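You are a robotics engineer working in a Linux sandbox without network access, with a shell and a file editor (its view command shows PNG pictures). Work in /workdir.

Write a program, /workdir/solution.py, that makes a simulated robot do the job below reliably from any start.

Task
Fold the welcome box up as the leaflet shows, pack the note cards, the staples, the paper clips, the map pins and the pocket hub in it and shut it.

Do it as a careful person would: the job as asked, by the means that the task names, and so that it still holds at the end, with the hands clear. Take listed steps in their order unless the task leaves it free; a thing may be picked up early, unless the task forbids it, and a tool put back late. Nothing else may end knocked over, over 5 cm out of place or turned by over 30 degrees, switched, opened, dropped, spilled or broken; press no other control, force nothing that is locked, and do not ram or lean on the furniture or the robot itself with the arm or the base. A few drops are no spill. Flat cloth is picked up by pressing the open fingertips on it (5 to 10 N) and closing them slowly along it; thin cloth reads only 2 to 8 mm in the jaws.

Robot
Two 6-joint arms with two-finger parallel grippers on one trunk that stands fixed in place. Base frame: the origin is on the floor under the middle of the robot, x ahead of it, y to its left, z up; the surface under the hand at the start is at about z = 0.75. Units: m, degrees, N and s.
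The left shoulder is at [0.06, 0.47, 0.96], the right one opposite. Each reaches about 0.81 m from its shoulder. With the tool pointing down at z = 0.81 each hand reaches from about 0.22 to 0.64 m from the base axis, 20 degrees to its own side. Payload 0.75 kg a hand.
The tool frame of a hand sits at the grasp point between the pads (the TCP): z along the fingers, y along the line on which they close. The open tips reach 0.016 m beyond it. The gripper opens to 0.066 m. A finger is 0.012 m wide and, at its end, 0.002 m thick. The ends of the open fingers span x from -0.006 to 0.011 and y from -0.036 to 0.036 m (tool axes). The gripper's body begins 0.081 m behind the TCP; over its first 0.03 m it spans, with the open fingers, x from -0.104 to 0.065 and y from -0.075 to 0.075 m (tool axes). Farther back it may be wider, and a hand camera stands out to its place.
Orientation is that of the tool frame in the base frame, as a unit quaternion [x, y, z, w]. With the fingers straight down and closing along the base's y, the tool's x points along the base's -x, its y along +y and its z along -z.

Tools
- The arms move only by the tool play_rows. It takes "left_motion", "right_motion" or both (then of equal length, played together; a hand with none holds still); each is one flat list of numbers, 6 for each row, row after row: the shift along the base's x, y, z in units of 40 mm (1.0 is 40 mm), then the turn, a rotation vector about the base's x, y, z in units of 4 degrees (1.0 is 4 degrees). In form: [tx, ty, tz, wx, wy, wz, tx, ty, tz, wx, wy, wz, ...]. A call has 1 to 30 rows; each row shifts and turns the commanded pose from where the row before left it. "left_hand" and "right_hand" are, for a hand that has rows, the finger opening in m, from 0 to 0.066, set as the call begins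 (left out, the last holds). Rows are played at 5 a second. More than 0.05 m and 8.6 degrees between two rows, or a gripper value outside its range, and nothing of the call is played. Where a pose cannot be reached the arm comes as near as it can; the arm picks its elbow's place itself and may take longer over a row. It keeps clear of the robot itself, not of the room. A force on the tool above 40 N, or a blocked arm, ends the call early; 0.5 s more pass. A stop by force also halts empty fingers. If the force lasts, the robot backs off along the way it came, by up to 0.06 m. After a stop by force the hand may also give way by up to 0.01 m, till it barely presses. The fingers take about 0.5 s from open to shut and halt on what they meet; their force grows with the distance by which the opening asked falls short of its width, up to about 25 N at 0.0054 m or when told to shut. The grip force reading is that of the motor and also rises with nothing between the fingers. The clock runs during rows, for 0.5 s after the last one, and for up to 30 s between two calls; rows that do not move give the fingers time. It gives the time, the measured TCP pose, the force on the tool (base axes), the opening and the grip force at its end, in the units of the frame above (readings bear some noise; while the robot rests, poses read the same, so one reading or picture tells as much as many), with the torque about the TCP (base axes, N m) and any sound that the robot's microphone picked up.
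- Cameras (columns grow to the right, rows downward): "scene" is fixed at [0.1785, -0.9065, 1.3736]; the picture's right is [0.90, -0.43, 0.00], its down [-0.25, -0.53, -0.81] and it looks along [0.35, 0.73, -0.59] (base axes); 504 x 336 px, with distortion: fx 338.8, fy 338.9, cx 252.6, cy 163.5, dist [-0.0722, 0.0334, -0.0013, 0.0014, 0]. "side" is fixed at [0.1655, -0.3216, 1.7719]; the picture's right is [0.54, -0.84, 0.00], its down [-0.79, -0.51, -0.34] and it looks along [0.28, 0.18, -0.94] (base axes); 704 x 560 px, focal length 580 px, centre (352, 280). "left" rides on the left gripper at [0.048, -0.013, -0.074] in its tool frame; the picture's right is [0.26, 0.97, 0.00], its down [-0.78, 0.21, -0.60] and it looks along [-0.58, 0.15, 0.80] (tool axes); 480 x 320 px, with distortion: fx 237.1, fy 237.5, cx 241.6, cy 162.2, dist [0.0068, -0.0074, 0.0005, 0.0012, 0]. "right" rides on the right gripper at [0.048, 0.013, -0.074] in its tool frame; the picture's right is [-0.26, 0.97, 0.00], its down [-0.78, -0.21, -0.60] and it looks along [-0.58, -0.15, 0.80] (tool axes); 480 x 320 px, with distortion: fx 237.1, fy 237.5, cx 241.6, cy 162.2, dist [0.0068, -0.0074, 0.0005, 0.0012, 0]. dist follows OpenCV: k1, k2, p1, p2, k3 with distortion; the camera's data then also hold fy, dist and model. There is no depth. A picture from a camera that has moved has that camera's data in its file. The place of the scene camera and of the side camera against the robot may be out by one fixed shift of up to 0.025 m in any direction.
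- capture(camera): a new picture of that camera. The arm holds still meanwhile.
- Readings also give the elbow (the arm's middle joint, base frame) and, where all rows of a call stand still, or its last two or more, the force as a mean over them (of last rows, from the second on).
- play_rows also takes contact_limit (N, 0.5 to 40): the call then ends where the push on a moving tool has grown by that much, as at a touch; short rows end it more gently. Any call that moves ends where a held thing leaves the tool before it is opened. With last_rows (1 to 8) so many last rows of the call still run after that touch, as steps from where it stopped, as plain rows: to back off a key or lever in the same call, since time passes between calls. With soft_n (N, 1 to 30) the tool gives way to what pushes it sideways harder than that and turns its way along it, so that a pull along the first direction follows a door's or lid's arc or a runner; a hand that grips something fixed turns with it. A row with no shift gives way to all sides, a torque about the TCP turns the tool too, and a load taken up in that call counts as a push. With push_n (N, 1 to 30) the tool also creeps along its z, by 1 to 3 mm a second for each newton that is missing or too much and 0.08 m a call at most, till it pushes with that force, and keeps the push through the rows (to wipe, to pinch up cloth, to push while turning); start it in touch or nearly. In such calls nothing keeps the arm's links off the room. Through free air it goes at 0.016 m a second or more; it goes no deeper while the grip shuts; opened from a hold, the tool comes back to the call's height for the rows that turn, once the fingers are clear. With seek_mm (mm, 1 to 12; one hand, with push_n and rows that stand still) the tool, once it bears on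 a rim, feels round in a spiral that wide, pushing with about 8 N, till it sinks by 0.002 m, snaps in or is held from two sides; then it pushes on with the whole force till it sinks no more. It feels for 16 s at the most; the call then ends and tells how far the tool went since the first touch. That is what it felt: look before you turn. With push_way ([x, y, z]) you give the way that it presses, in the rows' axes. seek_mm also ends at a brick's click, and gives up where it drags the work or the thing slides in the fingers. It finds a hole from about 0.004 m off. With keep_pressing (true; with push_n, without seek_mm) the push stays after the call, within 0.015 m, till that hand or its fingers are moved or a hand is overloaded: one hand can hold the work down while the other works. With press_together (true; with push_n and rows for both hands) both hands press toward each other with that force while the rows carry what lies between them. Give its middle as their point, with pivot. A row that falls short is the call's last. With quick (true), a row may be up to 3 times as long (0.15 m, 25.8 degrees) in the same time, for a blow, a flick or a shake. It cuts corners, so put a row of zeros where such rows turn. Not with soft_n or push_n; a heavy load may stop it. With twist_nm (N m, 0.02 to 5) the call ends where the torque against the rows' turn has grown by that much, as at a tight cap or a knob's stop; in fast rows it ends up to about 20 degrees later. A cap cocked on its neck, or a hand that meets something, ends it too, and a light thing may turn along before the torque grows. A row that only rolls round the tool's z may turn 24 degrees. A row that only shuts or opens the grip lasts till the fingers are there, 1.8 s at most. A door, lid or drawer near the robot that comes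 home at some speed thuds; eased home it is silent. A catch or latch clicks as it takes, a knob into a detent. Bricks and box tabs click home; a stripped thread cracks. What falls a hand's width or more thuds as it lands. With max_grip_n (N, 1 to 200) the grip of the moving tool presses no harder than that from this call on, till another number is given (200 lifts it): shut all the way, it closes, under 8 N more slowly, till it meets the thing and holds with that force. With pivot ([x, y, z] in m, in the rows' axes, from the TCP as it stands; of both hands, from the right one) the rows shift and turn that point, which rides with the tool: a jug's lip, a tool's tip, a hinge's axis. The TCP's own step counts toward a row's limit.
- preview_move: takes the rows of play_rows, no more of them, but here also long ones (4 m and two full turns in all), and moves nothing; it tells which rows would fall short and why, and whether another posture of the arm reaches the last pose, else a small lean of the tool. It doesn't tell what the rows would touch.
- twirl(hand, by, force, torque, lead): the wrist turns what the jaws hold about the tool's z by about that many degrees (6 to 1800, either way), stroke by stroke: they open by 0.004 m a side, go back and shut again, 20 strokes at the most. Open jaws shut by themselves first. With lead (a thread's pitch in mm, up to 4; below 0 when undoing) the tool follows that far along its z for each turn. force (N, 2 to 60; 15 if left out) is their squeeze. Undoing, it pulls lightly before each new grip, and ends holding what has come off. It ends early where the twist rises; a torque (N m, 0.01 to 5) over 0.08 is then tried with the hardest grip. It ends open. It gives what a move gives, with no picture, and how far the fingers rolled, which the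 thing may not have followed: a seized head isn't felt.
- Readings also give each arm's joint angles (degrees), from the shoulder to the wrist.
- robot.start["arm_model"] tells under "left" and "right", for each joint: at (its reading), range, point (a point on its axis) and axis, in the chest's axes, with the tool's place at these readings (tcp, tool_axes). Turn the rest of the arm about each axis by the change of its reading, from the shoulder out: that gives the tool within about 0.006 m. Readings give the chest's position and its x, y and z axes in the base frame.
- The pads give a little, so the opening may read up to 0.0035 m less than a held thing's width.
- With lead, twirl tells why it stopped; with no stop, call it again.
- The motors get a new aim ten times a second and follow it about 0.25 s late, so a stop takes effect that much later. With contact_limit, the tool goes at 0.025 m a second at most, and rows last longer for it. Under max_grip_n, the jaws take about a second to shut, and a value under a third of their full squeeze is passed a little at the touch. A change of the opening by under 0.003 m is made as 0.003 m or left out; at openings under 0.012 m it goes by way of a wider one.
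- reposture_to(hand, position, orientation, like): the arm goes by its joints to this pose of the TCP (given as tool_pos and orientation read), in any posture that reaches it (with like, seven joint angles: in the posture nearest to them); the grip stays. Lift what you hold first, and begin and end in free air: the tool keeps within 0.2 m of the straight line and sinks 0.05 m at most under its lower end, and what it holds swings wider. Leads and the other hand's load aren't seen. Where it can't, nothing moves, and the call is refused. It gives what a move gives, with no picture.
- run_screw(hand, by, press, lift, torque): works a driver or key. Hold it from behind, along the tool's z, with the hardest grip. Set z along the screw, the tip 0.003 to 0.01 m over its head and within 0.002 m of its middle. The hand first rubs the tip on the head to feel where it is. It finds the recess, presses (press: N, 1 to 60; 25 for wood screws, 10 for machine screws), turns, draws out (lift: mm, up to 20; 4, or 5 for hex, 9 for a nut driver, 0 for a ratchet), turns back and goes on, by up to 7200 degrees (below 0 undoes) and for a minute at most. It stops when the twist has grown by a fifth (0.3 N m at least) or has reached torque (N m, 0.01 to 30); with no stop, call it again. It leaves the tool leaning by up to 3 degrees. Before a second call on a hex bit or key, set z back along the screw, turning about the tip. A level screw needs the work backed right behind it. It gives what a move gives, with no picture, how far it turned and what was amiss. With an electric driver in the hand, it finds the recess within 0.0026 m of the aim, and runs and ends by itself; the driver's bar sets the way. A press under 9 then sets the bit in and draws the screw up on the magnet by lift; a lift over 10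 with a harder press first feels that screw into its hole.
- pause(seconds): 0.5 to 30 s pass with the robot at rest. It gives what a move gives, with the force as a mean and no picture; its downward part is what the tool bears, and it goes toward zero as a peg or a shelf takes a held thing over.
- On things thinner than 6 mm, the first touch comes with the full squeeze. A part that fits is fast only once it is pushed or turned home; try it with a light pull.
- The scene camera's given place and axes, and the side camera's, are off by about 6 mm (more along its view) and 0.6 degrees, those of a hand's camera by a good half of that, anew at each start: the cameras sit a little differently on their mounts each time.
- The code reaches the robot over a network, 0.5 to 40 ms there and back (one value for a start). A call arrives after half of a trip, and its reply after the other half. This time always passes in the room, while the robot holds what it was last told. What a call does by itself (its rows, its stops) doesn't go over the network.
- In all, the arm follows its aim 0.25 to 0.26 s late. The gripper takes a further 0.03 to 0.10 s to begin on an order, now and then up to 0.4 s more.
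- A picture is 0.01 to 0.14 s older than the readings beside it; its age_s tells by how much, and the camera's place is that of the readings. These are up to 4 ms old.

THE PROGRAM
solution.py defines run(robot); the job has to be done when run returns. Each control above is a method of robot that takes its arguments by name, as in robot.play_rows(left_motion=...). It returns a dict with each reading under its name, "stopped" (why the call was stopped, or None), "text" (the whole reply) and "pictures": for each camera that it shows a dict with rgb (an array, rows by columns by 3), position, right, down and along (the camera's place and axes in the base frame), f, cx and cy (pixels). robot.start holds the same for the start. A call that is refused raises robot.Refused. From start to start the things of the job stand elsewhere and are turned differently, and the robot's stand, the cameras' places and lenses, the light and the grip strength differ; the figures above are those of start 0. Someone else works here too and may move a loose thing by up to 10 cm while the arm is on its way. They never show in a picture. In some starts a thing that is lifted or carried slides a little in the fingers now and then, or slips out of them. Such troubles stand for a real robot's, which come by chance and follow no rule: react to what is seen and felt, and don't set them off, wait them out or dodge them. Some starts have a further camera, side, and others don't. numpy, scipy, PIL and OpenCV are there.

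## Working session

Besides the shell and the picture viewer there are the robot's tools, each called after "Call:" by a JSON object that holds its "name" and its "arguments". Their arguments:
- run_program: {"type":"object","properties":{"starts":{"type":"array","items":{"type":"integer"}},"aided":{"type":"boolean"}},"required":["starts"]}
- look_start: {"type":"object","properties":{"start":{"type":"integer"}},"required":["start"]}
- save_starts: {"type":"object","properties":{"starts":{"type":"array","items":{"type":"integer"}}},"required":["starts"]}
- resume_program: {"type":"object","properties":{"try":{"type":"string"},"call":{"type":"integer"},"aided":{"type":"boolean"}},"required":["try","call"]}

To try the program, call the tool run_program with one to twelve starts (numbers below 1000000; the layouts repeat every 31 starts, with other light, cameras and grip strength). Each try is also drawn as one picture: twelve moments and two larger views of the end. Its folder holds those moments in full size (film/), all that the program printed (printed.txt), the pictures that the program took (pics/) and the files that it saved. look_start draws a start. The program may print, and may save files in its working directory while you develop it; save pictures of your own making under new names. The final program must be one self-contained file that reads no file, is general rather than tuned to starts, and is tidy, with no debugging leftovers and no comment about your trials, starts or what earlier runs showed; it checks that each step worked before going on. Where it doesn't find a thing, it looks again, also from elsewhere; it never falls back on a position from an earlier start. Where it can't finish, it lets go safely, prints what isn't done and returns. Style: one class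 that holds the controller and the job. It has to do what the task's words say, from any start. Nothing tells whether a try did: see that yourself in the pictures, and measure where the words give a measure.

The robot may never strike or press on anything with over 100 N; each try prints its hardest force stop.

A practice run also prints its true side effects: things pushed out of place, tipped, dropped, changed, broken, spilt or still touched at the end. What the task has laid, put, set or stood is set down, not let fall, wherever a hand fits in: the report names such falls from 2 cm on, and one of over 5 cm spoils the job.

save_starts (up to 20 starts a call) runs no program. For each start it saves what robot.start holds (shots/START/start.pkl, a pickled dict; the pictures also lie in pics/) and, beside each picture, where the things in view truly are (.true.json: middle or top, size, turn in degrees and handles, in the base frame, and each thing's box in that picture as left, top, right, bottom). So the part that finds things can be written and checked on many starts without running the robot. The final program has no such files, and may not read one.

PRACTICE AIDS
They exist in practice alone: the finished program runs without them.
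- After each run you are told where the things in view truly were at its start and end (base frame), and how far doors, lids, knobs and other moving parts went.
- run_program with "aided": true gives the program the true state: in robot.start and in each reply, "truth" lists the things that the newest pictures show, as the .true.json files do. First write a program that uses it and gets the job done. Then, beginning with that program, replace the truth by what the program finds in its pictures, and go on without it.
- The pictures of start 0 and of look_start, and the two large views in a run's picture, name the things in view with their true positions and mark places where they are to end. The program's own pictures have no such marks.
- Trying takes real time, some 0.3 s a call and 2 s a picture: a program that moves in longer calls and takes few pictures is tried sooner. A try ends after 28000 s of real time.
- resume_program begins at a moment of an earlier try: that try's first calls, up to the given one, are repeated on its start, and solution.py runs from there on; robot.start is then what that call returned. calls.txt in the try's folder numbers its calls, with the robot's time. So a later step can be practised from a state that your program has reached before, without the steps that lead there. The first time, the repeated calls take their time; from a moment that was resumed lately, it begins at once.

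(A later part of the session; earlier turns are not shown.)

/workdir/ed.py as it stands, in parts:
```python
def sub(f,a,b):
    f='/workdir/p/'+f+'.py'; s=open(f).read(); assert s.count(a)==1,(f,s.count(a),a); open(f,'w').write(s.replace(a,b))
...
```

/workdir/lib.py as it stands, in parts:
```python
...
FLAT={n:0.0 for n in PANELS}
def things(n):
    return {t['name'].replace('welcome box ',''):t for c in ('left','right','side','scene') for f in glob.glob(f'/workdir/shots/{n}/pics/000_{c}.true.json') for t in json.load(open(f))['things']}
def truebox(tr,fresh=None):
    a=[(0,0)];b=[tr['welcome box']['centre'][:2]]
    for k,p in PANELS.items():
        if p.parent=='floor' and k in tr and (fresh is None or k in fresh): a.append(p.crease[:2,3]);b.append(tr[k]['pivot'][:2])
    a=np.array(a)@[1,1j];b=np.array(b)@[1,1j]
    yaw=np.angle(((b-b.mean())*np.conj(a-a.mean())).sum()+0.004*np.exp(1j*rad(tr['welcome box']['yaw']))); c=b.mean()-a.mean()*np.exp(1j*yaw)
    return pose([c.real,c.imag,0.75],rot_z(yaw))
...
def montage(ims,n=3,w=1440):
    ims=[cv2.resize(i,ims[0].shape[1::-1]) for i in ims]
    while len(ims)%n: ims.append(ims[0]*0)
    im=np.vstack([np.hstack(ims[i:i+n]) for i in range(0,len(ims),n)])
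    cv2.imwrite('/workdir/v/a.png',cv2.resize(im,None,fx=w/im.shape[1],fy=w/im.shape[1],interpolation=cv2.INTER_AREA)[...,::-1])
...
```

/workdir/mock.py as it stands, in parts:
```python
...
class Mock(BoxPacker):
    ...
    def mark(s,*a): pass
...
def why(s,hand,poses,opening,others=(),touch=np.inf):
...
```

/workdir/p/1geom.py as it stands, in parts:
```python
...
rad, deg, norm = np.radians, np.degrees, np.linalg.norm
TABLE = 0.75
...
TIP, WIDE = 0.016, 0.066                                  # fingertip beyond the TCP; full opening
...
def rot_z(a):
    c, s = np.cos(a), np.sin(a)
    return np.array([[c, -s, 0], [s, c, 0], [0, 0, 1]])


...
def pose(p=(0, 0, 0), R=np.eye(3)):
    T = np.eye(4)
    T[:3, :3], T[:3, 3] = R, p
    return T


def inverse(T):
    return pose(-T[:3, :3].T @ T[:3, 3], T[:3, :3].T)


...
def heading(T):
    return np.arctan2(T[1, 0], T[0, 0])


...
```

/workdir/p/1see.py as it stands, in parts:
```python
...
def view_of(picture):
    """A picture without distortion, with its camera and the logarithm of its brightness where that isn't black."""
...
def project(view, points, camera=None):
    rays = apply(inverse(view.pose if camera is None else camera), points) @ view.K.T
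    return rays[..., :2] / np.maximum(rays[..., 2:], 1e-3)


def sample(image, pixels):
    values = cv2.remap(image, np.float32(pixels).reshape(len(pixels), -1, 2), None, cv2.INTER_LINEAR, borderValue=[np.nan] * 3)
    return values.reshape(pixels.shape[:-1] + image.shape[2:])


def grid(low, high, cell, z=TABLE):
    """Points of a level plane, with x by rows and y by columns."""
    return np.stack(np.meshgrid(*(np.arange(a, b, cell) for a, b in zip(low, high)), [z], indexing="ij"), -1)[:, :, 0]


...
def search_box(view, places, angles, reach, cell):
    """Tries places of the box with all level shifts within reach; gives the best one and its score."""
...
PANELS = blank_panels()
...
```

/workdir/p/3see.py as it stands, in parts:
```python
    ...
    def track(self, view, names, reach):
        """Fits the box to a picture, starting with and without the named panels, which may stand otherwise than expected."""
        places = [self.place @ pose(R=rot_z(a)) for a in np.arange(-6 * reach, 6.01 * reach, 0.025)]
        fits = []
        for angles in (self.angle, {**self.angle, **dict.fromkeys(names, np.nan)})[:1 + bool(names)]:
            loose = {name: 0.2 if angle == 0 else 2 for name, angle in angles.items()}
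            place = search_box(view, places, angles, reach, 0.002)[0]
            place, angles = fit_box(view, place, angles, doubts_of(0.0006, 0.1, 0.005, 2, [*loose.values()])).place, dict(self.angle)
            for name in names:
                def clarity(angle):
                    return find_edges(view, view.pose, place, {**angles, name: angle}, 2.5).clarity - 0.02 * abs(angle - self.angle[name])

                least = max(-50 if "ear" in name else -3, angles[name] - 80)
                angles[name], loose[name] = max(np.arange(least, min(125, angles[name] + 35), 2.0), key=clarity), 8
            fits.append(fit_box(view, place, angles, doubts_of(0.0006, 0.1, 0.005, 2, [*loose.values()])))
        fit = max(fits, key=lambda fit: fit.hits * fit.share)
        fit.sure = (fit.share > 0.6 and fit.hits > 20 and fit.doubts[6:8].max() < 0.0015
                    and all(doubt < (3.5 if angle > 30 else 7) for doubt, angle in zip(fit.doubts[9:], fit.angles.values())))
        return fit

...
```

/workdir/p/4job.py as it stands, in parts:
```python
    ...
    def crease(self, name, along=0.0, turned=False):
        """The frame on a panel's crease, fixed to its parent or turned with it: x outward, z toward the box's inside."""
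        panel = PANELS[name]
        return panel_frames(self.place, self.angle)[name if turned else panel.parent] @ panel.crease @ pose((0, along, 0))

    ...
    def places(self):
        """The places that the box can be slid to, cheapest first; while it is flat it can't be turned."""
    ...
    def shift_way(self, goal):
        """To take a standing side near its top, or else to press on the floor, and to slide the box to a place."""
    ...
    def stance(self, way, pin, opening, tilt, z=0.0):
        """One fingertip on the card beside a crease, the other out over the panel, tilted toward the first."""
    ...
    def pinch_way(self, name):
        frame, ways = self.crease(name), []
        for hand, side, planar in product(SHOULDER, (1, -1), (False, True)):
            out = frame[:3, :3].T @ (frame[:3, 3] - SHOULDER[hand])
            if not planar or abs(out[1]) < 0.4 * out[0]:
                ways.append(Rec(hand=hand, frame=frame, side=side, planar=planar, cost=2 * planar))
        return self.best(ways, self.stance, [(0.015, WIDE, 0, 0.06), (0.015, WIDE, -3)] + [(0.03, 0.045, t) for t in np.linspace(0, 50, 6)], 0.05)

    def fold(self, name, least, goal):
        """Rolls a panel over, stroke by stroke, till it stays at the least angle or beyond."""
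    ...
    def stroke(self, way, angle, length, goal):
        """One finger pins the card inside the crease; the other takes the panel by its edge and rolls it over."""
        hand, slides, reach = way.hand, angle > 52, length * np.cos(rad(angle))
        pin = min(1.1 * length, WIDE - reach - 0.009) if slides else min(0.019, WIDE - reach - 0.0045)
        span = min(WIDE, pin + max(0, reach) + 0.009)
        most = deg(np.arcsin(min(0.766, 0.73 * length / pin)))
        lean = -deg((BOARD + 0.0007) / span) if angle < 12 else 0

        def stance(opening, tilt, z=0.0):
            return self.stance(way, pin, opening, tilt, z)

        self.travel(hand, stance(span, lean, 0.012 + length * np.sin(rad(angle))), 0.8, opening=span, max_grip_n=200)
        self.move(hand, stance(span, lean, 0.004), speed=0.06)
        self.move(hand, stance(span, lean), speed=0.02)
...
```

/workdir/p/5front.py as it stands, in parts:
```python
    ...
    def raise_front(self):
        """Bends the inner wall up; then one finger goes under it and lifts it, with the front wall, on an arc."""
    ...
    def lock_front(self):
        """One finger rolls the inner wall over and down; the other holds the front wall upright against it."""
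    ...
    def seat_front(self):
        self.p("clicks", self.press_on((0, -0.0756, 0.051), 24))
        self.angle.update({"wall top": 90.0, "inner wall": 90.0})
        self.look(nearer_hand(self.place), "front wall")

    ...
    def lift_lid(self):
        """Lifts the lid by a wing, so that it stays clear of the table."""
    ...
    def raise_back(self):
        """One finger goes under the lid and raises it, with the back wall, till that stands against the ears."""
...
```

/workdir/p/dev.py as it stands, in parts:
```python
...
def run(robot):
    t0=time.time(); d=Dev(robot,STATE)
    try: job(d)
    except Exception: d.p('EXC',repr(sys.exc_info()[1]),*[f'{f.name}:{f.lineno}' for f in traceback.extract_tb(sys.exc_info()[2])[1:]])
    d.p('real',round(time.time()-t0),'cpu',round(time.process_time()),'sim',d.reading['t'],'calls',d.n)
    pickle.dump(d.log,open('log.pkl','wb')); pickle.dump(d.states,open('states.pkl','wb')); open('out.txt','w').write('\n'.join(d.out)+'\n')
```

```bash
cd /workdir && cat mock.py m1.py ed.py o show.py lib.py; ./o 078_start6 | tail -30
```

```text
from lib import *
import traceback
EDGE={}
class Mock(BoxPacker):
    def __init__(s,n):
        st=pickle.load(open(f'shots/{n}/start.pkl','rb')); super().__init__(Rec(start=st,Refused=KeyError)); s.out=[]; s.rows=0; s.tr=things(n)
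        s.place=truebox(s.tr); V=[]
        try: s.tray,s.near_limit,s.far_limit=pickle.load(open(f'v/map{n}.pkl','rb'))
        except OSError:
            for c in ('scene','side'):
                v=view_of(st['pictures'][c]); v.pose=s.place@inverse(search_box(v,[s.place],s.angle,0.06,0.004)[0])@v.pose; V.append(v)
            s.map_table(V)
            c=np.array([s.tr[k]['centre'] for k in ('note cards','map pins','pocket hub') if k in s.tr])
            if norm(s.tray[:2,3]-(c[0]+c[1:].mean(0))[:2]/2)>0.05:
                d=c[1:].mean(0)-c[0]; s.tray=pose((*(c[0]+c[1:].mean(0))[:2]/2,TABLE),rot_z(np.arctan2(d[1],d[0])+np.pi/2)); print('tray fixed',n)
            pickle.dump((s.tray,s.near_limit,s.far_limit),open(f'v/map{n}.pkl','wb'))
        for h in SHOULDER: s.park(h)
    def p(s,*a): pass
    def note(s,*a): pass
    def mark(s,*a): pass
    def play(s,hand,path,opening=None,force=None,**o):
        a=s.arm[hand]; a.q=path[-1]; s.rows+=len(path)+2.5
        if opening is not None: a.opening=opening
        if force is not None: a.force=np.array(force,float)
    def reposture(s,h,q): s.arm[h].q=q; s.out.append('REPOST')
    def joints(s,h): return s.arm[h].q
    def tool(s,h): return s.aim(h)
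    def opening(s,h): return s.arm[h].opening
    def true_up(s,h): pass
    def catch_up(s,h): pass
    def press(s,h,n): s.stay(h,4,force=(0,0,-n))
    def wait(s,t): s.rows+=5*t
    def snap(s,h): return Rec(q=s.arm[h].q)
    def track(s,v,names,reach): return Rec(sure=True,place=s.place,angles=s.angle)
    def shift_box(s,g): s.out.append(f'>({g[0,3]*100:.0f},{g[1,3]*100:.0f},{deg(heading(g))%360:.0f})'); super().shift_box(g)
    def arrange(s,*a):
        w=super().arrange(*a); t=f'{w.hand[0]}{-w.score:.0f}'
        if t!=s.out[-1]: s.out.append(t)
        return w
def dry(n):
    m=Mock(n); t=time.time(); m.out.append(f'{n}:({m.place[0,3]*100:.0f},{m.place[1,3]*100:.0f},{deg(heading(m.place))%360:.0f})')
    try: job(m)
    except Trouble as e: m.out.append('FAIL '+str(e)[:40]+' in '+'/'.join(f.name for f in traceback.extract_tb(e.__traceback__)[2:5]))
    return ' '.join(m.out)+f' T{m.rows/5:.0f} cpu{time.time()-t:.0f}'
def main(j):
    global job; job=j
    from multiprocessing import Pool
    cv2.setNumThreads(1)
    for r in Pool(2).imap(dry,[int(a) for a in sys.argv[1:]] or range(31)): print(r,flush=True)
def why(s,hand,poses,opening,others=(),touch=np.inf):
    path=joint_path(hand,in_rows(poses[0],poses,0.2,40))
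    if path is None: return print('nopath',[None if joints_for(hand,T) is None else deg(joints_for(hand,T)).round().astype(int).tolist() for T in (poses[0],poses[len(poses)//2],poses[-1])])
    f,b=(np.vstack(p) for p in zip(*[arm_points(hand,q,opening) for q in path])); w=np.vstack([f,b]); l=np.vstack([f[f[:,2]>touch],b]); x,y,z=w.T
    g=dict(stand=np.maximum(x-.198,z-.865).min(),far=(np.interp(y,*s.far_limit)-x+.7*(z-TABLE)).min(),tray=(outside(apply(inverse(s.tray),w),-TRAY-(0,0,1),TRAY+(0,0,.018))-.004).min(),table=l[:,2].min()-TABLE-.002,edge=np.maximum(s.table_room(f)-.005,3*(f[:,2]-TABLE-.006)).min())
    for n,F in panel_frames(s.place,s.angle).items(): g[n]=outside(apply(inverse(F),l),*PANELS[n].extent).min()-.005
    if len(others): g['other']=cKDTree(others).query(w)[0].min()-.04
    q=deg(path); print({k:round(v*1000) for k,v in g.items() if v<.008},'jr',round(min(map(joint_room,path))),'q5',q[:,4].min().round(),'q3',q[:,2].min().round(),'swing',np.abs(np.diff(q,axis=0)).sum().round()); return path
from mock import *
def job(d):
    for k in PANELS:
        if 'side' in k or 'ear' in k: d.angle[k]=90.
    d.out.append('F'); d.raise_front(); d.out.append('K'); d.lock_front(); d.seat_front()
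main(job)
def sub(f,a,b):
    f='/workdir/p/'+f+'.py'; s=open(f).read(); assert s.count(a)==1,(f,s.count(a),a); open(f,'w').write(s.replace(a,b))
def method(f,name,new):
    """replace a def (function or method) by new text"""
    import re
    f='/workdir/p/'+f+'.py'; s=open(f).read()
    m=re.search(r'^( *)def '+name+r'\(.*\n(?:\n*\1 .*\n)*',s,re.M); assert m,name
    open(f,'w').write(s[:m.start()]+new.strip('\n')+'\n'+s[m.end():] if new else s[:m.start()]+s[m.end():].lstrip('\n'))
#!/usr/bin/env python3
import sys,glob,re,os
n=sys.argv[1] if len(sys.argv)>1 and sys.argv[1]!='-' else sorted(os.listdir('/workdir/runs'))[-1][:3]
for r in sorted(glob.glob(f'/workdir/runs/{n}*')):
    print('==',r[14:]); t=open(r+'/out.txt').read()
    if len(sys.argv)>2 and 'MARK '+sys.argv[2] in t: t=t[t.index('MARK '+sys.argv[2]):]
    t=re.sub(r'^(left|right) \[.*\n','',t,flags=re.M)
    t=re.sub(r'look (\w)  \d+ [01]\.\d+ err -?[01]\.\d -?[01]\.\d -?0\.\d',r'\1',t)
    t=re.sub(r'\n[a-z ]+ (?:hold|turn) (\d+) set \S+ score (\S+)',r' h\1 s\2',t)
    t=re.sub(r'@ 0(\.\d+) (-?)0(\.\d+)',r'@\1 \2\3',t)
    print(re.sub(' +',' ',t))
import sys,glob,pickle,cv2,numpy as np
runs=sorted(glob.glob('runs/*')); a=sys.argv[1:]
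run=[r for r in runs if a[0] in r][-1] if a and a[0]!='-' else runs[-1]
print(run); print(open(run+'/out.txt').read())
L=pickle.load(open(run+'/log.pkl','rb'))
if len(a)>1: L=[e for e in L if e['cam'] in a[1]]
ims=[]; cv2.imwrite('v/a.png',np.zeros((8,8,3),np.uint8))
if not L: sys.exit()
for i,e in enumerate(L):
    im=e['pic']['rgb']
    if e['cam']=='left': im=im[::-1,::-1].copy()
    im=cv2.resize(im,(480,320),interpolation=cv2.INTER_AREA); im=np.clip(im*(230/np.percentile(im,98)),0,255).astype(np.uint8)
    cv2.putText(im,f"{i} {e['cam']} {e['tag']}",(4,16),0,0.55,(255,0,0),2); ims.append(im)
n=3 if len(ims)<=9 else 4
while len(ims)%n: ims.append(ims[0]*0)
im=np.vstack([np.hstack(ims[i:i+n]) for i in range(0,len(ims),n)])
cv2.imwrite('v/a.png',cv2.resize(im,None,fx=1320/im.shape[1],fy=1320/im.shape[1],interpolation=cv2.INTER_AREA)[...,::-1])
import glob,pickle,json,time,sys
for f in sorted(glob.glob('/workdir/p/1*.py')): exec(open(f).read())
exec(''.join(open(f).read() for f in sorted(glob.glob('/workdir/p/[2-9]*.py'))))
np.set_printoptions(precision=4,suppress=True,linewidth=200)
FLAT={n:0.0 for n in PANELS}
def things(n):
    return {t['name'].replace('welcome box ',''):t for c in ('left','right','side','scene') for f in glob.glob(f'/workdir/shots/{n}/pics/000_{c}.true.json') for t in json.load(open(f))['things']}
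def truebox(tr,fresh=None):
    a=[(0,0)];b=[tr['welcome box']['centre'][:2]]
    for k,p in PANELS.items():
        if p.parent=='floor' and k in tr and (fresh is None or k in fresh): a.append(p.crease[:2,3]);b.append(tr[k]['pivot'][:2])
    a=np.array(a)@[1,1j];b=np.array(b)@[1,1j]
    yaw=np.angle(((b-b.mean())*np.conj(a-a.mean())).sum()+0.004*np.exp(1j*rad(tr['welcome box']['yaw']))); c=b.mean()-a.mean()*np.exp(1j*yaw)
    return pose([c.real,c.imag,0.75],rot_z(yaw))
def perr(A,B): return np.r_[(A[:2,3]-B[:2,3])*1000,deg(wrap(heading(A)-heading(B)))].round(1)
def draw(view,fit,z=1):
    im=cv2.resize(np.clip(view.rgb*230/np.percentile(view.rgb,98),0,255).astype(np.uint8),None,fx=z,fy=z,interpolation=cv2.INTER_CUBIC); s=fit.seen
    for p,k,w,m,o in zip(project(view,on_panels(fit.place,fit.angles,s.panel,s.point),fit.camera),s.kind,s.weight,fit.miss,s.open):
        if o: cv2.circle(im,tuple(int(v) for v in ((p+.5)*z-.5)*16),18,[(0,255,0),(0,200,255),(255,255,0),(0,140,0)][k] if w>0.1 and abs(m)<1 else (255,0,0),-1,cv2.LINE_AA,4)
    return im
def montage(ims,n=3,w=1440):
    ims=[cv2.resize(i,ims[0].shape[1::-1]) for i in ims]
    while len(ims)%n: ims.append(ims[0]*0)
    im=np.vstack([np.hstack(ims[i:i+n]) for i in range(0,len(ims),n)])
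    cv2.imwrite('/workdir/v/a.png',cv2.resize(im,None,fx=w/im.shape[1],fy=w/im.shape[1],interpolation=cv2.INTER_AREA)[...,::-1])
class Replay:
    """BoxPacker on logged pictures"""
    def __new__(cls,run):
        L=pickle.load(open(f'/workdir/runs/{run}/log.pkl','rb')); r=Rec(start=L[0]['r']); b=BoxPacker(r); b.p=print; b.L=L
        def snap(e):
            r.capture=lambda camera: dict(e['r'],pictures={camera:e['pic']}); return b.snap(e['cam'])
        b.view=snap; return b
cv2.imwrite('/workdir/v/a.png',np.zeros((8,8,3),np.uint8))
== 078_start6
cal 1 1 1 1 1 2 1 1 1 1 1 1 0 1 1 1
box err 4.3 -4.0 -0.3 @.338 -.095 184 tray err 7.0 0.0 0.0 edge [0.156 0.156]
MARK surveyed 46 t 143.2
63 r ls+3 @.332 -.097 183 ls=3 h159 s-4
80 r @.318 -.101 182 ls=29 h159 s-3
96 r @.314 -.104 183 ls=63 h159 s-3
111 r @.301 -.109 184 ls=84 h159 s-3
126 r @.285 -.114 185 lfe=-11 ls=87 lbe=-11 h159 s-3
EXC Trouble('there is no place where the hands get at the box') job:1377 raise_sides:1137 fold:1049 arrange:940
real 272 cpu 35 sim 308.2 calls 126
```

```bash
cd /workdir && cat t19.py; ./o 078_start20 ears | tail -42
```

```text
from lib import *
# replay tracker on logged looks: python3 t19.py run[,run] 
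ims=[]; N=[0,0,0]
for run in sorted(r[5:] for a in sys.argv[1].split(',') for r in glob.glob(f'runs/{a}*')):
    b=Replay(run)
    for e in b.L:
        if 'track' not in e or 'welcome box' not in e['fresh']: continue
        k=e['track']; v=b.view(e); v.pose=k['pose']; b.place=k['place']; b.angle=dict(k['angle'])
        if run<'074':
            b.angle.update({n:e['truth'][n]['now'] for n in PANELS if 'ear' in n and n in e['truth'] and k['names'] and n[:4]!=k['names'][0][:4]})
            if k['names'] and 'side' in k['names'][0] and b.angle[k['names'][0]]>75: k['names']+=tuple(k['names'][0][:-4]+x for x in('front ear',))
        f=b.track(v,k['names'],k['reach']); T={n:e['truth'][n]['now'] for n in PANELS if n in e['fresh']}
        bad={n:(round(T[n]),round(k['angle'][n]),round(f.angles[n])) for n in T if abs(f.angles[n]-T[n])>(3 if n in k['names'] else 6 if "ear" not in n or k["angle"][n] and run>"074" else 99)}
        N[0]+=1; N[1]+=bool(bad and f.sure); N[2]+=not f.sure
        if bad or not f.sure:
            print(len(ims),run[4:],e['tag'],'' if f.sure else 'UNSURE',round(f.hits),f.share.round(2),perr(f.place,truebox(e['truth'],e['fresh'])),{''.join(w[0] for w in n.split())+'*'*(n in k['names']):x for n,x in bad.items()})
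            if any(n in k['names'] for n in bad) or not f.sure: ims.append(draw(v,f))
print('looks, wrong, unsure',N)
if ims: montage(ims[:9])
== 078_start20
MARK ears 345 t 803.2
354 closed pin 0.008 e 1 -2 1 F -5 -5 18 op 59.2 7 @.398 -.243 183 
356 tilt 12 asked 0.057 e 4 -1 0 F -5 -8 16 op 58.3 4 @.399 -.246 184 iw=9 wt=10
358 tilt 25 asked 0.057 e 4 -1 0 F -4 -7 20 op 57.4 1 @.4 -.247 184 iw=14 wt=19
360 tilt 37 asked 0.057 e 5 -1 0 F 1 -3 27 op 56.1 0 @.4 -.247 184 wt=31
362 tilt 50 asked 0.057 e 5 0 0 F 0 -6 26 op 53.2 0 @.4 -.247 184 iw=-1 wt=9
368 look r 68 0.76 err -1.4 -2.2 -0.1 @.396 -.25 183 h53 s-3
376 closed pin 0.009 e 2 -4 1 F -6 -8 14 op 59.2 4 @.396 -.25 183 
378 tilt 12 asked 0.058 e 6 -1 0 F -4 -7 16 op 57.4 0 @.396 -.254 184 iw=5 wt=19
380 tilt 25 asked 0.058 e 7 -1 0 F -4 -7 18 op 57.0 0 @.396 -.255 185 iw=10 wt=27
382 tilt 37 asked 0.058 e 7 -1 0 F 0 -4 24 op 55.0 0 @.396 -.255 185 iw=-1 wt=10
384 tilt 50 asked 0.058 e 6 -1 0 F 1 -3 26 op 54.1 0 @.396 -.255 185 
390 look r 75 0.83 err -1.2 -2.1 -0.1 wt+3 @.394 -.257 184 h53 s-3
398 closed pin 0.009 e 1 -1 1 F -5 -5 18 op 63.1 9 @.394 -.257 184 
400 tilt 12 asked 0.058 e 1 0 0 F -4 -7 17 op 62.3 8 @.395 -.258 184 iw=5 wt=20
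402 tilt 25 asked 0.058 e 2 0 0 F -3 -5 20 op 60.1 6 @.395 -.259 185 iw=11 wt=30
404 tilt 37 asked 0.058 e 2 0 0 F 0 -4 24 op 57.9 0 @.395 -.259 185 iw=13 wt=42
406 tilt 50 asked 0.058 e 2 0 0 F 1 -4 28 op 55.9 0 @.395 -.259 185 wt=56
412 look r UNSURE 72 0.79 err -2.1 -2.0 -0.1 wt-9 @.393 -.261 184 iw=0 wt=30
414 r @.393 -.261 184 h53 s-3
shift to [ 0.386 -0.236] 184
423 r @.395 -.236 183 rs=92
434 raise 0 e -3 0 10 F -2 3 -5 op 50.6 1 @.394 -.236 183 iw=2 wt=38 fw=8
436 raise 10 e -3 1 6 F -1 -2 -4 op 50.6 1 @.394 -.236 183 iw=4 wt=44 fw=12
438 raise 20 e -3 0 2 F 0 -3 -4 op 50.6 2 @.394 -.237 183 wt=46 fw=18
440 raise 30 e -3 -1 1 F 2 -7 1 op 50.6 2 @.394 -.237 183 fw=26
442 raise 40 e -3 -2 -6 F 2 -8 2 op 50.6 1 @.394 -.237 183 iw=8 wt=56 fw=28
444 raise 50 e 7 3 -1 F 2 -8 2 op 50.4 1 @.394 -.237 183 fw=43
446 raise 60 e 3 1 -1 F 2 -8 2 op 50.4 1 @.394 -.237 183 fw=53
448 raise 70 e 3 1 0 F 2 -7 3 op 50.2 0 @.394 -.237 183 rfe=89 wt=55 fw=63
450 raise 80 e 3 0 0 F 2 -8 3 op 50.2 0 @.394 -.237 183 fw=72
455 look l UNSURE 33 0.70 err 0.1 -2.6 0.6 @.394 -.237 183 iw=1 wt=31
457 look l UNSURE 46 0.81 err -0.1 -1.0 0.1 @.394 -.237 183 
459 look l UNSURE 52 0.82 err 1.5 2.2 0.5 @.394 -.237 183 fw=40
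461 look l UNSURE 46 0.75 err -0.2 0.7 0.1 @.394 -.237 183 
463 look l UNSURE 56 0.88 err 0.3 -0.3 -0.1 @.394 -.237 183 
EXC Trouble("the box can't be made out") job:1380 raise_front:1180 look:1356 look:913
real 982 cpu 72 sim 994.3 calls 463
```

```bash
cd /workdir && python3 - <<'E'
from ed import *
sub('4job',"most = deg(np.arcsin(min(0.766, 0.73 * length / pin)))","most = min(goal - 23, deg(np.arcsin(min(0.766, 0.73 * length / pin))))")
sub('3see',"(3.5 if angle > 30 else 7)","(3.5 if angle > 55 else 7)")
E
cat >> mock.py <<'E'
def resumed(run,call):
    m=Mock(int(run.split('start')[1])%31); st=pickle.load(open(f'runs/{run}/states.pkl','rb'))[call]
    m.__dict__.update({k:v for k,v in st.items() if k not in('n',)}); m.out=['']; return m
E
cat > t21.py <<'E'
from mock import *
m=resumed('078_start6',126)
print(m.place[:3,3],{k:round(v) for k,v in m.angle.items() if v},m.tray[:3,3])
P=[p for c,p in zip(range(400),m.places())]
print(len(P)); here=m.place
for c,p in P[:400:25]:
    m.place=p; w=m.pinch_way('right side'); m.place=here; s=m.shift_way(p)
    print(round(c,1),p[:2,3].round(2),round(deg(heading(p))),w and round(w.score),s and round(s.score))
E
OMP_NUM_THREADS=1 python3 t21.py
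cat > p/x.py <<'E'
STATE=('078_start20',345)
def job(d):
    d.verbose='scene'; d.fold("wall top", 20, 31); d.verbose=False
    d.raise_front(); d.mark('raised'); d.verbose='other'
    d.lock_front(); d.verbose=False; d.seat_front(); d.mark('front')
    for k in ('left lid wing','right lid wing'): d.fold(k,88,94)
    d.mark('wings'); d.fold('lid flap',86,90); d.mark('flap')
    d.lift_lid(); d.raise_back(); d.mark('back')
E
./mk
```

```text
[ 0.2898 -0.1172  0.75  ] {'left side': 87} [0.412 0.264 0.75 ]
400
0 [ 0.29 -0.12] -175 None 0
4.7 [ 0.29 -0.12] 169 None -1
5.2 [ 0.27 -0.09] -159 None -1
5.9 [ 0.31 -0.15] 161 None -1
6.6 [ 0.31 -0.18] 161 None -1
7.1 [ 0.31 -0.21] 169 None -1
7.7 [ 0.39 -0.18] 177 None -1
8.1 [ 0.31 -0.24] 169 None -1
9.1 [ 0.29 -0.27] -167 None -1
9.5 [ 0.35 -0.27] 177 None -1
10.4 [ 0.29 -0.3 ] -159 None -2
11.4 [ 0.29 -0.33] -175 None -2
11.8 [ 0.35 -0.33] 177 None -1
12.7 [ 0.29 -0.36] -159 None -2
13.7 [ 0.35 -0.36] 145 None -1
14.1 [ 0.31 -0.39] 161 None -2
```

Call:
{"name": "resume_program", "arguments": {"try": "078_start20", "call": 345, "aided": true}}

```text
start 20: the program ran to its end; ended at 1751 s after 439 calls; force stops 0; side effects: none; picture: runs/079_start20/film.png
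truly, at the start (base frame, m): welcome box middle [0.481, -0.191, 0.751], turned 179.0 degrees; note cards middle [0.42, 0.151, 0.763], turned 70.0 degrees; welcome box inside top [0.481, -0.193, 0.753], turned 179.0 degrees; staples middle [0.489, 0.092, 0.762], turned 155.0 degrees; paper clips middle [0.512, 0.153, 0.764], turned 160.0 degrees; map pins middle [0.577, 0.051, 0.764], turned 153.0 degrees; pocket hub middle [0.601, 0.114, 0.762], turned 159.0 degrees; goods tray middle [0.51, 0.113, 0.754], turned 67.0 degrees; welcome box right front ear middle [0.359, -0.081, 0.751], turned to -0.0 degrees (shut 90.0, open 0.0); welcome box right side middle [0.356, -0.188, 0.751], turned to 0.0 degrees (shut 90.0, open 0.0); welcome box inner wall middle [0.485, -0.031, 0.751], turned to -0.0 degrees (shut 90.0, open 0.0); welcome box wall top middle [0.485, -0.058, 0.751], turned to -0.0 degrees (shut 90.0, open 0.0); welcome box right back ear middle [0.354, -0.293, 0.751], turned to 0.0 degrees (shut 90.0, open 0.0); welcome box front wall middle [0.484, -0.085, 0.751], turned to -0.0 degrees (shut 90.0, open 0.0); welcome box back wall middle [0.479, -0.297, 0.751], turned to -0.0 degrees (shut 90.0, open 0.0); welcome box right lid wing middle [0.361, -0.398, 0.751], turned to 0.0 degrees (shut 90.0, open 0.0)
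truly, at the end (base frame, m): welcome box middle [0.449, -0.091, 0.751], turned 158.0 degrees; note cards middle [0.42, 0.151, 0.763], turned 71.0 degrees; welcome box inside top [0.449, -0.093, 0.753], turned 158.0 degrees; staples middle [0.49, 0.093, 0.762], turned 156.0 degrees; paper clips middle [0.513, 0.155, 0.764], turned 161.0 degrees; map pins middle [0.578, 0.053, 0.764], turned 154.0 degrees; pocket hub middle [0.602, 0.116, 0.762], turned 160.0 degrees; welcome box right lid wing middle [0.293, -0.212, 0.844], turned to 78.3 degrees (shut 90.0, open 0.0); welcome box lid flap middle [0.367, -0.299, 0.893], turned to 92.4 degrees (shut 90.0, open 0.0); welcome box lid middle [0.383, -0.258, 0.828], turned to 8.7 degrees (shut 90.0, open 0.0); welcome box right back ear middle [0.352, -0.136, 0.775], turned to 90.7 degrees (shut 90.0, open 0.0); welcome box right side middle [0.355, -0.054, 0.776], turned to 91.6 degrees (shut 90.0, open 0.0); welcome box back wall middle [0.411, -0.186, 0.765], turned to 32.7 degrees (shut 90.0, open 0.0); welcome box wall top middle [0.478, -0.018, 0.799], turned to 92.4 degrees (shut 90.0, open 0.0); welcome box left lid wing middle [0.474, -0.284, 0.844], turned to 97.3 degrees (shut 90.0, open 0.0); welcome box left back ear middle [0.49, -0.191, 0.775], turned to 90.8 degrees (shut 90.0, open 0.0)
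truly, parts that move: welcome box right front ear turns from 90 (shut) to 0 (open) degrees: -0 at the start, -72.1 to 147.7 on the way, 89.6 at the end; welcome box right side turns from 90 (shut) to 0 (open) degrees: 0 at the start, 0 to 158.9 on the way, 91.6 at the end; welcome box inner wall turns from 90 (shut) to 0 (open) degrees: -0 at the start, -1.3 to 108 on the way, 86.8 at the end; welcome box wall top turns from 90 (shut) to 0 (open) degrees: -0 at the start, -0.1 to 98.3 on the way, 92.4 at the end; welcome box right back ear turns from 90 (shut) to 0 (open) degrees: 0 at the start, -72 to 153.6 on the way, 90.7 at the end; welcome box front wall turns from 90 (shut) to 0 (open) degrees: -0 at the start, -3.7 to 90.6 on the way, 89.4 at the end; welcome box back wall turns from 90 (shut) to 0 (open) degrees: -0 at the start, -0.6 to 72.5 on the way, 32.7 at the end; welcome box right lid wing turns from 90 (shut) to 0 (open) degrees: 0 at the start, 0 to 163.3 on the way, 78.3 at the end
```

```bash
cd /workdir && ./o
```

```text
== 079_start20
354 closed pin 0.008 e 0 -2 1 F -4 -5 19 op 60.9 7 @.398 -.243 183 
356 tilt 7 asked 0.053 e 2 0 0 F -6 -6 17 op 60.1 9 @.399 -.245 183 iw=6 wt=7
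358 tilt 15 asked 0.053 e 2 -1 0 F -5 -8 18 op 59.4 8 @.399 -.245 184 iw=11 wt=11
360 tilt 22 asked 0.053 e 3 0 0 F -5 -6 19 op 58.7 8 @.399 -.245 184 iw=14 wt=16
362 tilt 30 asked 0.053 e 3 0 0 F -6 -7 17 op 57.9 8 @.399 -.245 184 wt=24
368 r wt+3 @.399 -.247 184 iw=-1 wt=9 h53 s-3
376 closed pin 0.009 e -1 -2 0 F -1 -2 19 op 62.7 9 @.399 -.247 184 
378 tilt 7 asked 0.055 e -1 -1 0 F -3 -4 18 op 62.3 8 @.399 -.247 184 iw=3 wt=14
380 tilt 15 asked 0.055 e -1 -1 0 F -5 -6 17 op 61.4 8 @.399 -.247 184 iw=7 wt=19
382 tilt 22 asked 0.055 e -1 -1 0 F -2 -7 15 op 59.6 8 @.399 -.247 184 iw=12 wt=25
384 tilt 30 asked 0.055 e -1 -3 0 F -5 -7 15 op 56.8 7 @.399 -.247 184 iw=13 wt=31
390 look r 73 0.80 err -0.9 -2.6 -0.2 wt+15 @.398 -.25 184 iw=-1 wt=13
RESCUE h53 s-3
398 closed pin 0.009 e 3 0 0 F -6 -6 20 op 61.6 8 @.398 -.25 184 
400 tilt 7 asked 0.055 e 3 0 0 F -6 -8 18 op 61.2 8 @.398 -.25 184 iw=3 wt=19
402 tilt 15 asked 0.055 e 3 1 0 F -5 -7 19 op 60.3 8 @.399 -.251 185 iw=7 wt=24
404 tilt 22 asked 0.055 e 4 2 0 F -6 -9 19 op 59.2 8 @.399 -.251 185 iw=11 wt=30
406 tilt 30 asked 0.055 e 4 1 0 F -4 -6 20 op 57.2 8 @.399 -.251 185 iw=12 wt=36
412 look r UNSURE 76 0.80 err -1.3 -2.1 -0.3 wt+6 @.398 -.254 185 iw=-1 wt=16
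414 r @.398 -.254 185 h53 s-3
422 closed pin 0.010 e 2 -1 0 F -4 -4 20 op 61.2 9 @.398 -.254 185 
424 tilt 7 asked 0.055 e 3 -2 0 F -6 -7 17 op 60.5 9 @.398 -.254 185 iw=3 wt=22
426 tilt 15 asked 0.055 e 3 -1 0 F -6 -7 19 op 59.4 8 @.398 -.254 185 iw=6 wt=28
428 tilt 22 asked 0.055 e 3 -1 0 F -5 -7 17 op 57.6 7 @.399 -.255 186 iw=10 wt=34
430 tilt 30 asked 0.055 e 4 -1 0 F -4 -6 20 op 56.3 4 @.399 -.255 186 iw=12 wt=41
436 look r UNSURE 76 0.81 err -2.0 -1.2 -0.2 wt-3 @.398 -.258 186 iw=0 wt=20
438 r wt+8 @.398 -.258 186 h53 s-3
shift to [ 0.392 -0.233] 186
447 look r 47 0.82 err 2.4 -0.8 0.2 wt+8 @.399 -.234 185 
470 look l 41 0.90 err -2.1 0.3 0.0 wt+3 @.398 -.234 185 wt=22
MARK raised 470 t 1006.3
shift to [ 0.409 -0.119] 161
480 r @.416 -.116 162 fw=46 ls=88
lock left 1 -35 0 -6
491 lock [0.05, 0.033, 50] e 1 5 2 F 4 -4 1 op 41.8 0 @.416 -.117 162 fw=69
493 lock [0.03, 0.024, 50] e 5 7 3 F 5 -5 3 op 57.6 0 @.416 -.117 162 rfe=90 iw=4 wt=30 fw=90 lfe=90
495 lock [0.015, 0.024, 50] e 2 2 0 F 6 -7 3 op 57.6 0 @.416 -.117 162 iw=9 wt=43
497 lock [0.004, 0.024, 50] e -1 0 -2 F 5 -6 4 op 57.6 0 @.416 -.117 162 iw=10 wt=53
499 lock [0.003, 0.025, 38] e -1 -2 -6 F -4 0 3 op 53.9 0 @.416 -.117 162 wt=78
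501 lock [0.003, 0.026, 25] e 2 -3 -7 F -4 2 2 op 51.0 0 @.416 -.117 162 wt=96
503 lock [0.003, 0.024, 17] e 4 0 -3 F 1 -1 5 op 47.3 1 @.416 -.117 162 iw=18 wt=98
504 STOP in row 4 (left hand): the held thing left the tool; the commanded p
506 lock [0.003, 0.021, 10] e 3 2 3 F 4 -5 7 op 41.4 2 @.416 -.117 162 iw=24
507 STOP in row 4 (left hand): the held thing left the tool; the commanded p
509 lock [0.003, 0.016, 3] e -1 3 6 F 7 -8 8 op 35.0 4 @.416 -.118 162 iw=40
511 lock [0.002, 0.011, -4] e -5 3 7 F 5 -5 8 op 26.4 4 @.417 -.118 161 iw=58
513 lock [0.002, 0.008, -4] e -6 3 9 F 0 -2 10 op 26.6 4 @.417 -.118 161 
515 lock [0.002, 0.008, -4] e -5 7 8 F -6 7 14 op 18.7 24 @.417 -.118 161 iw=86 wt=81 fw=89
517 squeezed e -5 2 7 F -3 4 14 op 8.4 29 @.417 -.118 161 iw=108 wt=72 fw=90
524 look r 44 0.63 err 3.1 -0.8 0.3 fw-8 lfe-4 @.417 -.118 161 iw=101 wt=78 ls=90
528 NOTE heard : click, click
clicks 2
533 look r UNSURE 24 0.51 err 0.8 -5.2 0.3 fw-53 iw+4 rs-3 lfe-3 @.417 -.119 161 iw=87 wt=92
535 r iw+4 lfe-4 @.417 -.119 161 
MARK front 535 t 1135.4
552 look r UNSURE 56 0.79 err 0.6 0.3 0.0 iw+4 llw+19 @.412 -.119 162 llw=10
554 r iw+4 lfe-4 llw+20 @.412 -.119 162 
RESCUE h159 s-4
571 r @.401 -.119 161 llw=42 h159 s-4
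587 look r UNSURE 59 0.80 err 0.8 0.0 0.2 rs-3 @.394 -.12 162 llw=69
589 r iw+3 @.394 -.12 162 h159 s-4
604 r iw+3 @.391 -.121 161 llw=97 h159 s-4
shift to [ 0.444 -0.126] 185
613 look r 46 0.77 err 2.3 -0.1 0.2 @.449 -.122 185 
630 r rlw-3 @.453 -.122 185 rlw=43 h159 s-6
646 r @.458 -.124 184 rlw=72 h159 s-3
661 r @.462 -.126 184 rlw=97 h159 s-3
MARK wings 661 t 1416.6
678 r lf+3 @.46 -.126 185 lf=2 h153 s-2
695 r @.457 -.122 185 lf=38 h153 s-2
711 r @.457 -.121 185 lf=67 h153 s-2
726 r @.459 -.119 185 lf=92 h153 s-2
MARK flap 726 t 1554.6
shift to [ 0.411 -0.064] 161
735 r @.418 -.061 161 
755 look r 53 0.84 err -0.9 2.1 0.5 @.419 -.061 161 bw=13
shift to [ 0.43 -0.093] 154
764 r @.435 -.085 154 
784 r l-13 rlw+19 @.449 -.091 158 rs=92 bw=33 rlw=78 l=9
RESCUE
MARK back 784 t 1751.0
real 951 cpu 178 sim 1751.0 calls 784
```

```bash
cd /workdir && cat > t21.py <<'E'
from mock import *
m=resumed('078_start6',126)
print(m.far_limit[1][::10])
for x,y,a in ((.39,-.18,177),(.43,-.18,177),(.35,-.2,150),(.35,-.2,100),(.3,-.2,90),(.3,-.2,0)):
    m.place=pose((x,y,TABLE),rot_z(rad(a))); print(x,y,a)
    w=Rec(hand='right',frame=m.crease('right side'),side=1,planar=False)
    for w.side in (1,-1): why(m,'right',[m.stance(w,*s) for s in [(0.015, WIDE, 0, 0.06), (0.015, WIDE, -3)] + [(0.03, 0.045, t) for t in np.linspace(0, 50, 6)]],0.05)
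E
OMP_NUM_THREADS=1 python3 t21.py; ./o 078_start20 | sed -n 3,22p; ls runs/079_start20/film | head -20
```

```text
[np.float64(0.54), np.float64(0.54), np.float64(0.54), np.float64(0.54), np.float64(0.54), np.float64(0.54), np.float64(0.54), np.float64(0.5415754682003322)]
0.39 -0.18 177
{'stand': -5} jr 19 q5 35.0 q3 79.0 swing 247.0
{'stand': -5} jr 19 q5 35.0 q3 79.0 swing 247.0
0.43 -0.18 177
{} jr 14 q5 38.0 q3 67.0 swing 247.0
{} jr 14 q5 38.0 q3 67.0 swing 247.0
0.35 -0.2 150
{'stand': -27} jr 29 q5 39.0 q3 101.0 swing 233.0
nopath [[61, 19, 112, 0, 49, -179], [46, 29, 111, 26, 48, 147], [33, 41, 101, 45, 73, 125]]
0.35 -0.2 100
{} jr 29 q5 32.0 q3 86.0 swing 313.0
nopath [[55, 33, 87, 0, 60, -135], [45, 31, 107, 30, 34, -169], [32, 34, 118, 86, 45, 128]]
0.3 -0.2 90
{} jr 31 q5 22.0 q3 90.0 swing 380.0
nopath [[58, 30, 92, 0, 58, -122], [50, 27, 115, 30, 26, -156], [38, 30, 130, -70, -40, -64]]
0.3 -0.2 0
nopath [[37, 29, 94, 0, 57, 127], [46, 27, 115, -32, 28, 164], [59, 30, 128, -101, 42, -118]]
{} jr 32 q5 26.0 q3 93.0 swing 356.0
box err -7.7 -4.3 0.0 @.481 -.191 179 tray err -6.0 -5.0 1.0 edge [0.321 0.281]
MARK surveyed 44 t 135.5
61 r rs-4 @.489 -.191 178 rs=32 h159 s-11
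shift to [ 0.482 -0.255] 178
72 r rs-4 @.487 -.246 178 
88 r @.488 -.246 178 rs=61 h159 s-6
97 STOP in row 5 (right hand): the held thing left the tool; the commanded 
104 r @.499 -.246 179 rfe=-38 rs=93 rbe=-38 h159 s-7
shift to [ 0.473 -0.28 ] 171
113 r @.483 -.274 171 rs=91
130 r @.471 -.275 171 h159 s-9
147 r ls+3 @.453 -.275 171 h159 s-4
164 look r 50 0.92 err -1.2 -2.7 0.1 @.447 -.275 170 ls=3 h159 s-4
181 r @.434 -.275 169 ls=32 h159 s-4
197 r @.43 -.275 169 ls=60 h159 s-4
206 STOP in row 5 (right hand): the held thing left the tool; the commanded 
213 r @.414 -.274 167 ls=82 h159 s-4
222 STOP in row 5 (right hand): the held thing left the tool; the commanded 
229 r @.399 -.273 168 lbe=-14 lfe=-14 ls=86 h159 s-4
244 r @.378 -.272 168 lbe=-36 lfe=-36 ls=93 h170 s-4
00_0s.png
01_95s.png
02_215s.png
03_421s.png
04_803s.png
05_850s.png
06_857s.png
07_920s.png
08_1030s.png
09_1271s.png
10_1484s.png
11_1751s.png
```

```bash
cd /workdir && cat > t22.py <<'E'
from lib import *
for n in range(31):
    t=things(n); B=truebox(t); tray,near,far=pickle.load(open(f'v/map{n}.pkl','rb')) if glob.glob(f'v/map{n}.pkl') else (None,)*3
    o=[(k,np.round(v.get('centre',v.get('top')),2).tolist(),np.round(v.get('size',0),2).tolist(),v.get('yaw')) for k,v in t.items() if k not in PANELS and k not in('welcome box','inside','note cards','staples','paper clips','map pins','pocket hub','goods tray')]
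    print(n,B[:2,3].round(2),round(deg(heading(B)))%360,'edge',near and np.interp(B[1,3],*near).round(2),*o)
montage([cv2.imread(f'shots/{n}/pics/000_scene.png')[...,::-1] for n in (6,20,3,11,14,25)])
E
python3 t22.py
```

```text
0 [ 0.35 -0.19] 152 edge 0.19
1 [ 0.38 -0.2 ] 158 edge 0.23
2 [ 0.46 -0.25] 168 edge 0.27
3 [ 0.4  -0.19] 154 edge 0.22
4 [ 0.36 -0.1 ] 137 edge 0.19
5 [ 0.36 -0.21] 160 edge 0.19
6 [ 0.34 -0.1 ] 184 edge 0.2
7 [ 0.45 -0.2 ] 160 edge 0.21
8 [ 0.52 -0.32] 163 edge 0.23
9 [ 0.34 -0.22] 194 edge 0.19
10 [ 0.38 -0.21] 179 edge 0.22
11 [ 0.48 -0.32] 31 edge 0.27
12 [ 0.45 -0.13] 150 edge 0.24
13 [ 0.41 -0.25] 183 edge 0.23
14 [ 0.39 -0.19] 155 edge 0.21
15 [ 0.35 -0.09] 181 edge 0.2
16 [ 0.39 -0.14] 178 edge 0.22
17 [ 0.42 -0.27] 352 edge 0.27
18 [ 0.34 -0.16] 182 edge 0.19
19 [ 0.39 -0.21] 187 edge 0.22
20 [ 0.48 -0.19] 179 edge 0.31
21 [ 0.47 -0.24] 194 edge 0.23
22 [ 0.48 -0.19] 180 edge 0.33
23 [ 0.48 -0.18] 155 edge 0.23
24 [ 0.37 -0.08] 187 edge 0.19
25 [ 0.4  -0.27] 195 edge 0.25
26 [ 0.42 -0.14] 164 edge 0.2
27 [ 0.4  -0.24] 192 edge 0.25
28 [ 0.37 -0.16] 183 edge 0.22
29 [ 0.41 -0.18] 160 edge 0.21
30 [ 0.33 -0.07] 180 edge 0.19
```

View /workdir/v/a.png

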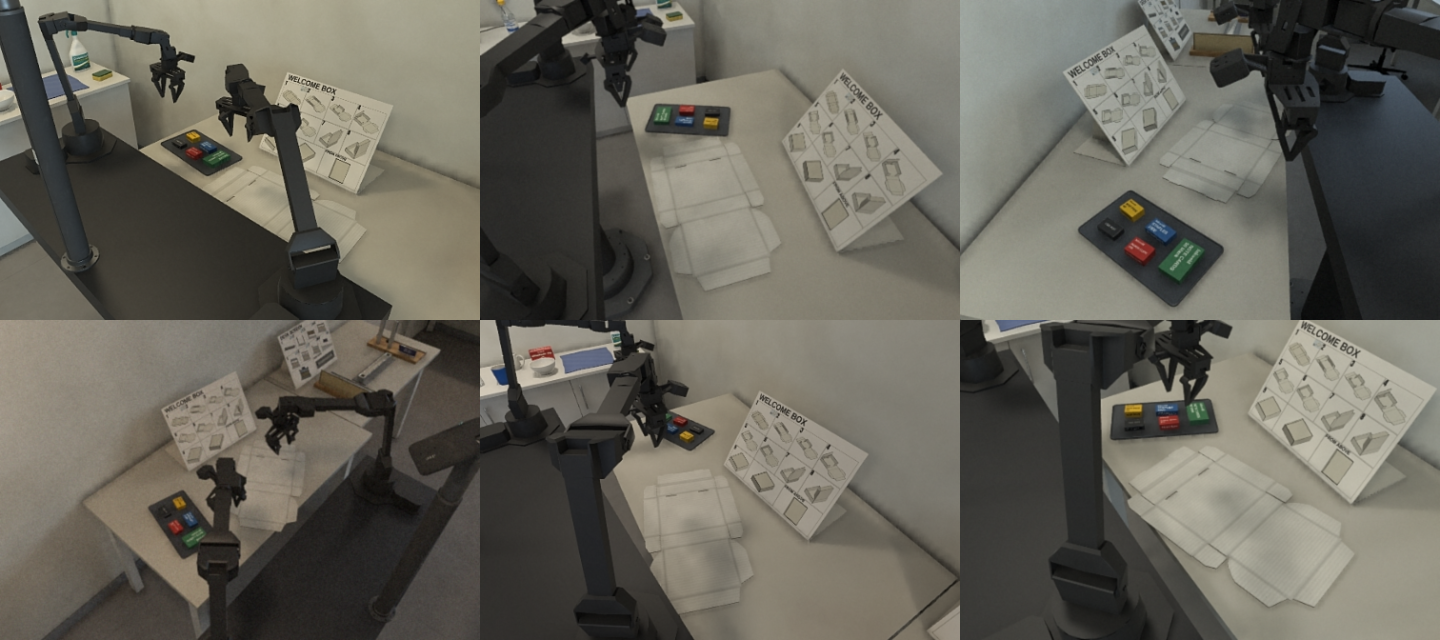

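```bash
cd /workdir && cat > t22.py <<'E'
from lib import *
seen={}
for r in sorted(glob.glob('runs/07*/log.pkl')):
    L=pickle.load(open(r,'rb'))
    for e in L:
        for k,v in e['truth'].items():
            if k not in PANELS and k not in('welcome box','inside','note cards','staples','paper clips','map pins','pocket hub','goods tray'): seen[r.split('_')[1][:-8],k]={a:b for a,b in v.items() if a not in('name','box')}
for k,v in seen.items(): print(k,v)
# table-plane maps from the fixed cameras
ims=[]
for n in (6,30,15,18,9,24,0,4):
    st=pickle.load(open(f'shots/{n}/start.pkl','rb')); B=truebox(things(n)); v=view_of(st['pictures']['scene'])
    v.pose=B@inverse(search_box(v,[B],FLAT,0.06,0.004)[0])@v.pose
    im=np.nan_to_num(sample(v.rgb,project(v,grid((0.3,-0.55),(0.75,0.25),0.002)))).astype(np.uint8)[::-1,::-1].copy()
    for x,c in((0.55,(255,0,0)),(0.6,(0,0,255))): im[int((0.75-x)/0.002),::4]=c
    ims.append(im)
montage(ims,4)
E
python3 t22.py
```

```text
('start29', 'box leaflet') {'centre': [0.687, -0.4, 0.883], 'size': [0.42, 0.193, 0.265], 'yaw': -87.0, 'tilt': 0, 'foot_top_z': [0.75, 1.015]}
('start8', 'box leaflet') {'centre': [0.796, -0.277, 0.883], 'size': [0.42, 0.193, 0.265], 'yaw': -97.0, 'tilt': 0, 'foot_top_z': [0.75, 1.015]}
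('start0', 'box leaflet') {'centre': [0.717, -0.397, 0.883], 'size': [0.42, 0.193, 0.265], 'yaw': -94.0, 'tilt': 0, 'foot_top_z': [0.75, 1.015]}
('start6', 'box leaflet') {'centre': [0.666, -0.095, 0.883], 'size': [0.42, 0.193, 0.265], 'yaw': -91.0, 'tilt': 0, 'foot_top_z': [0.75, 1.015]}
```

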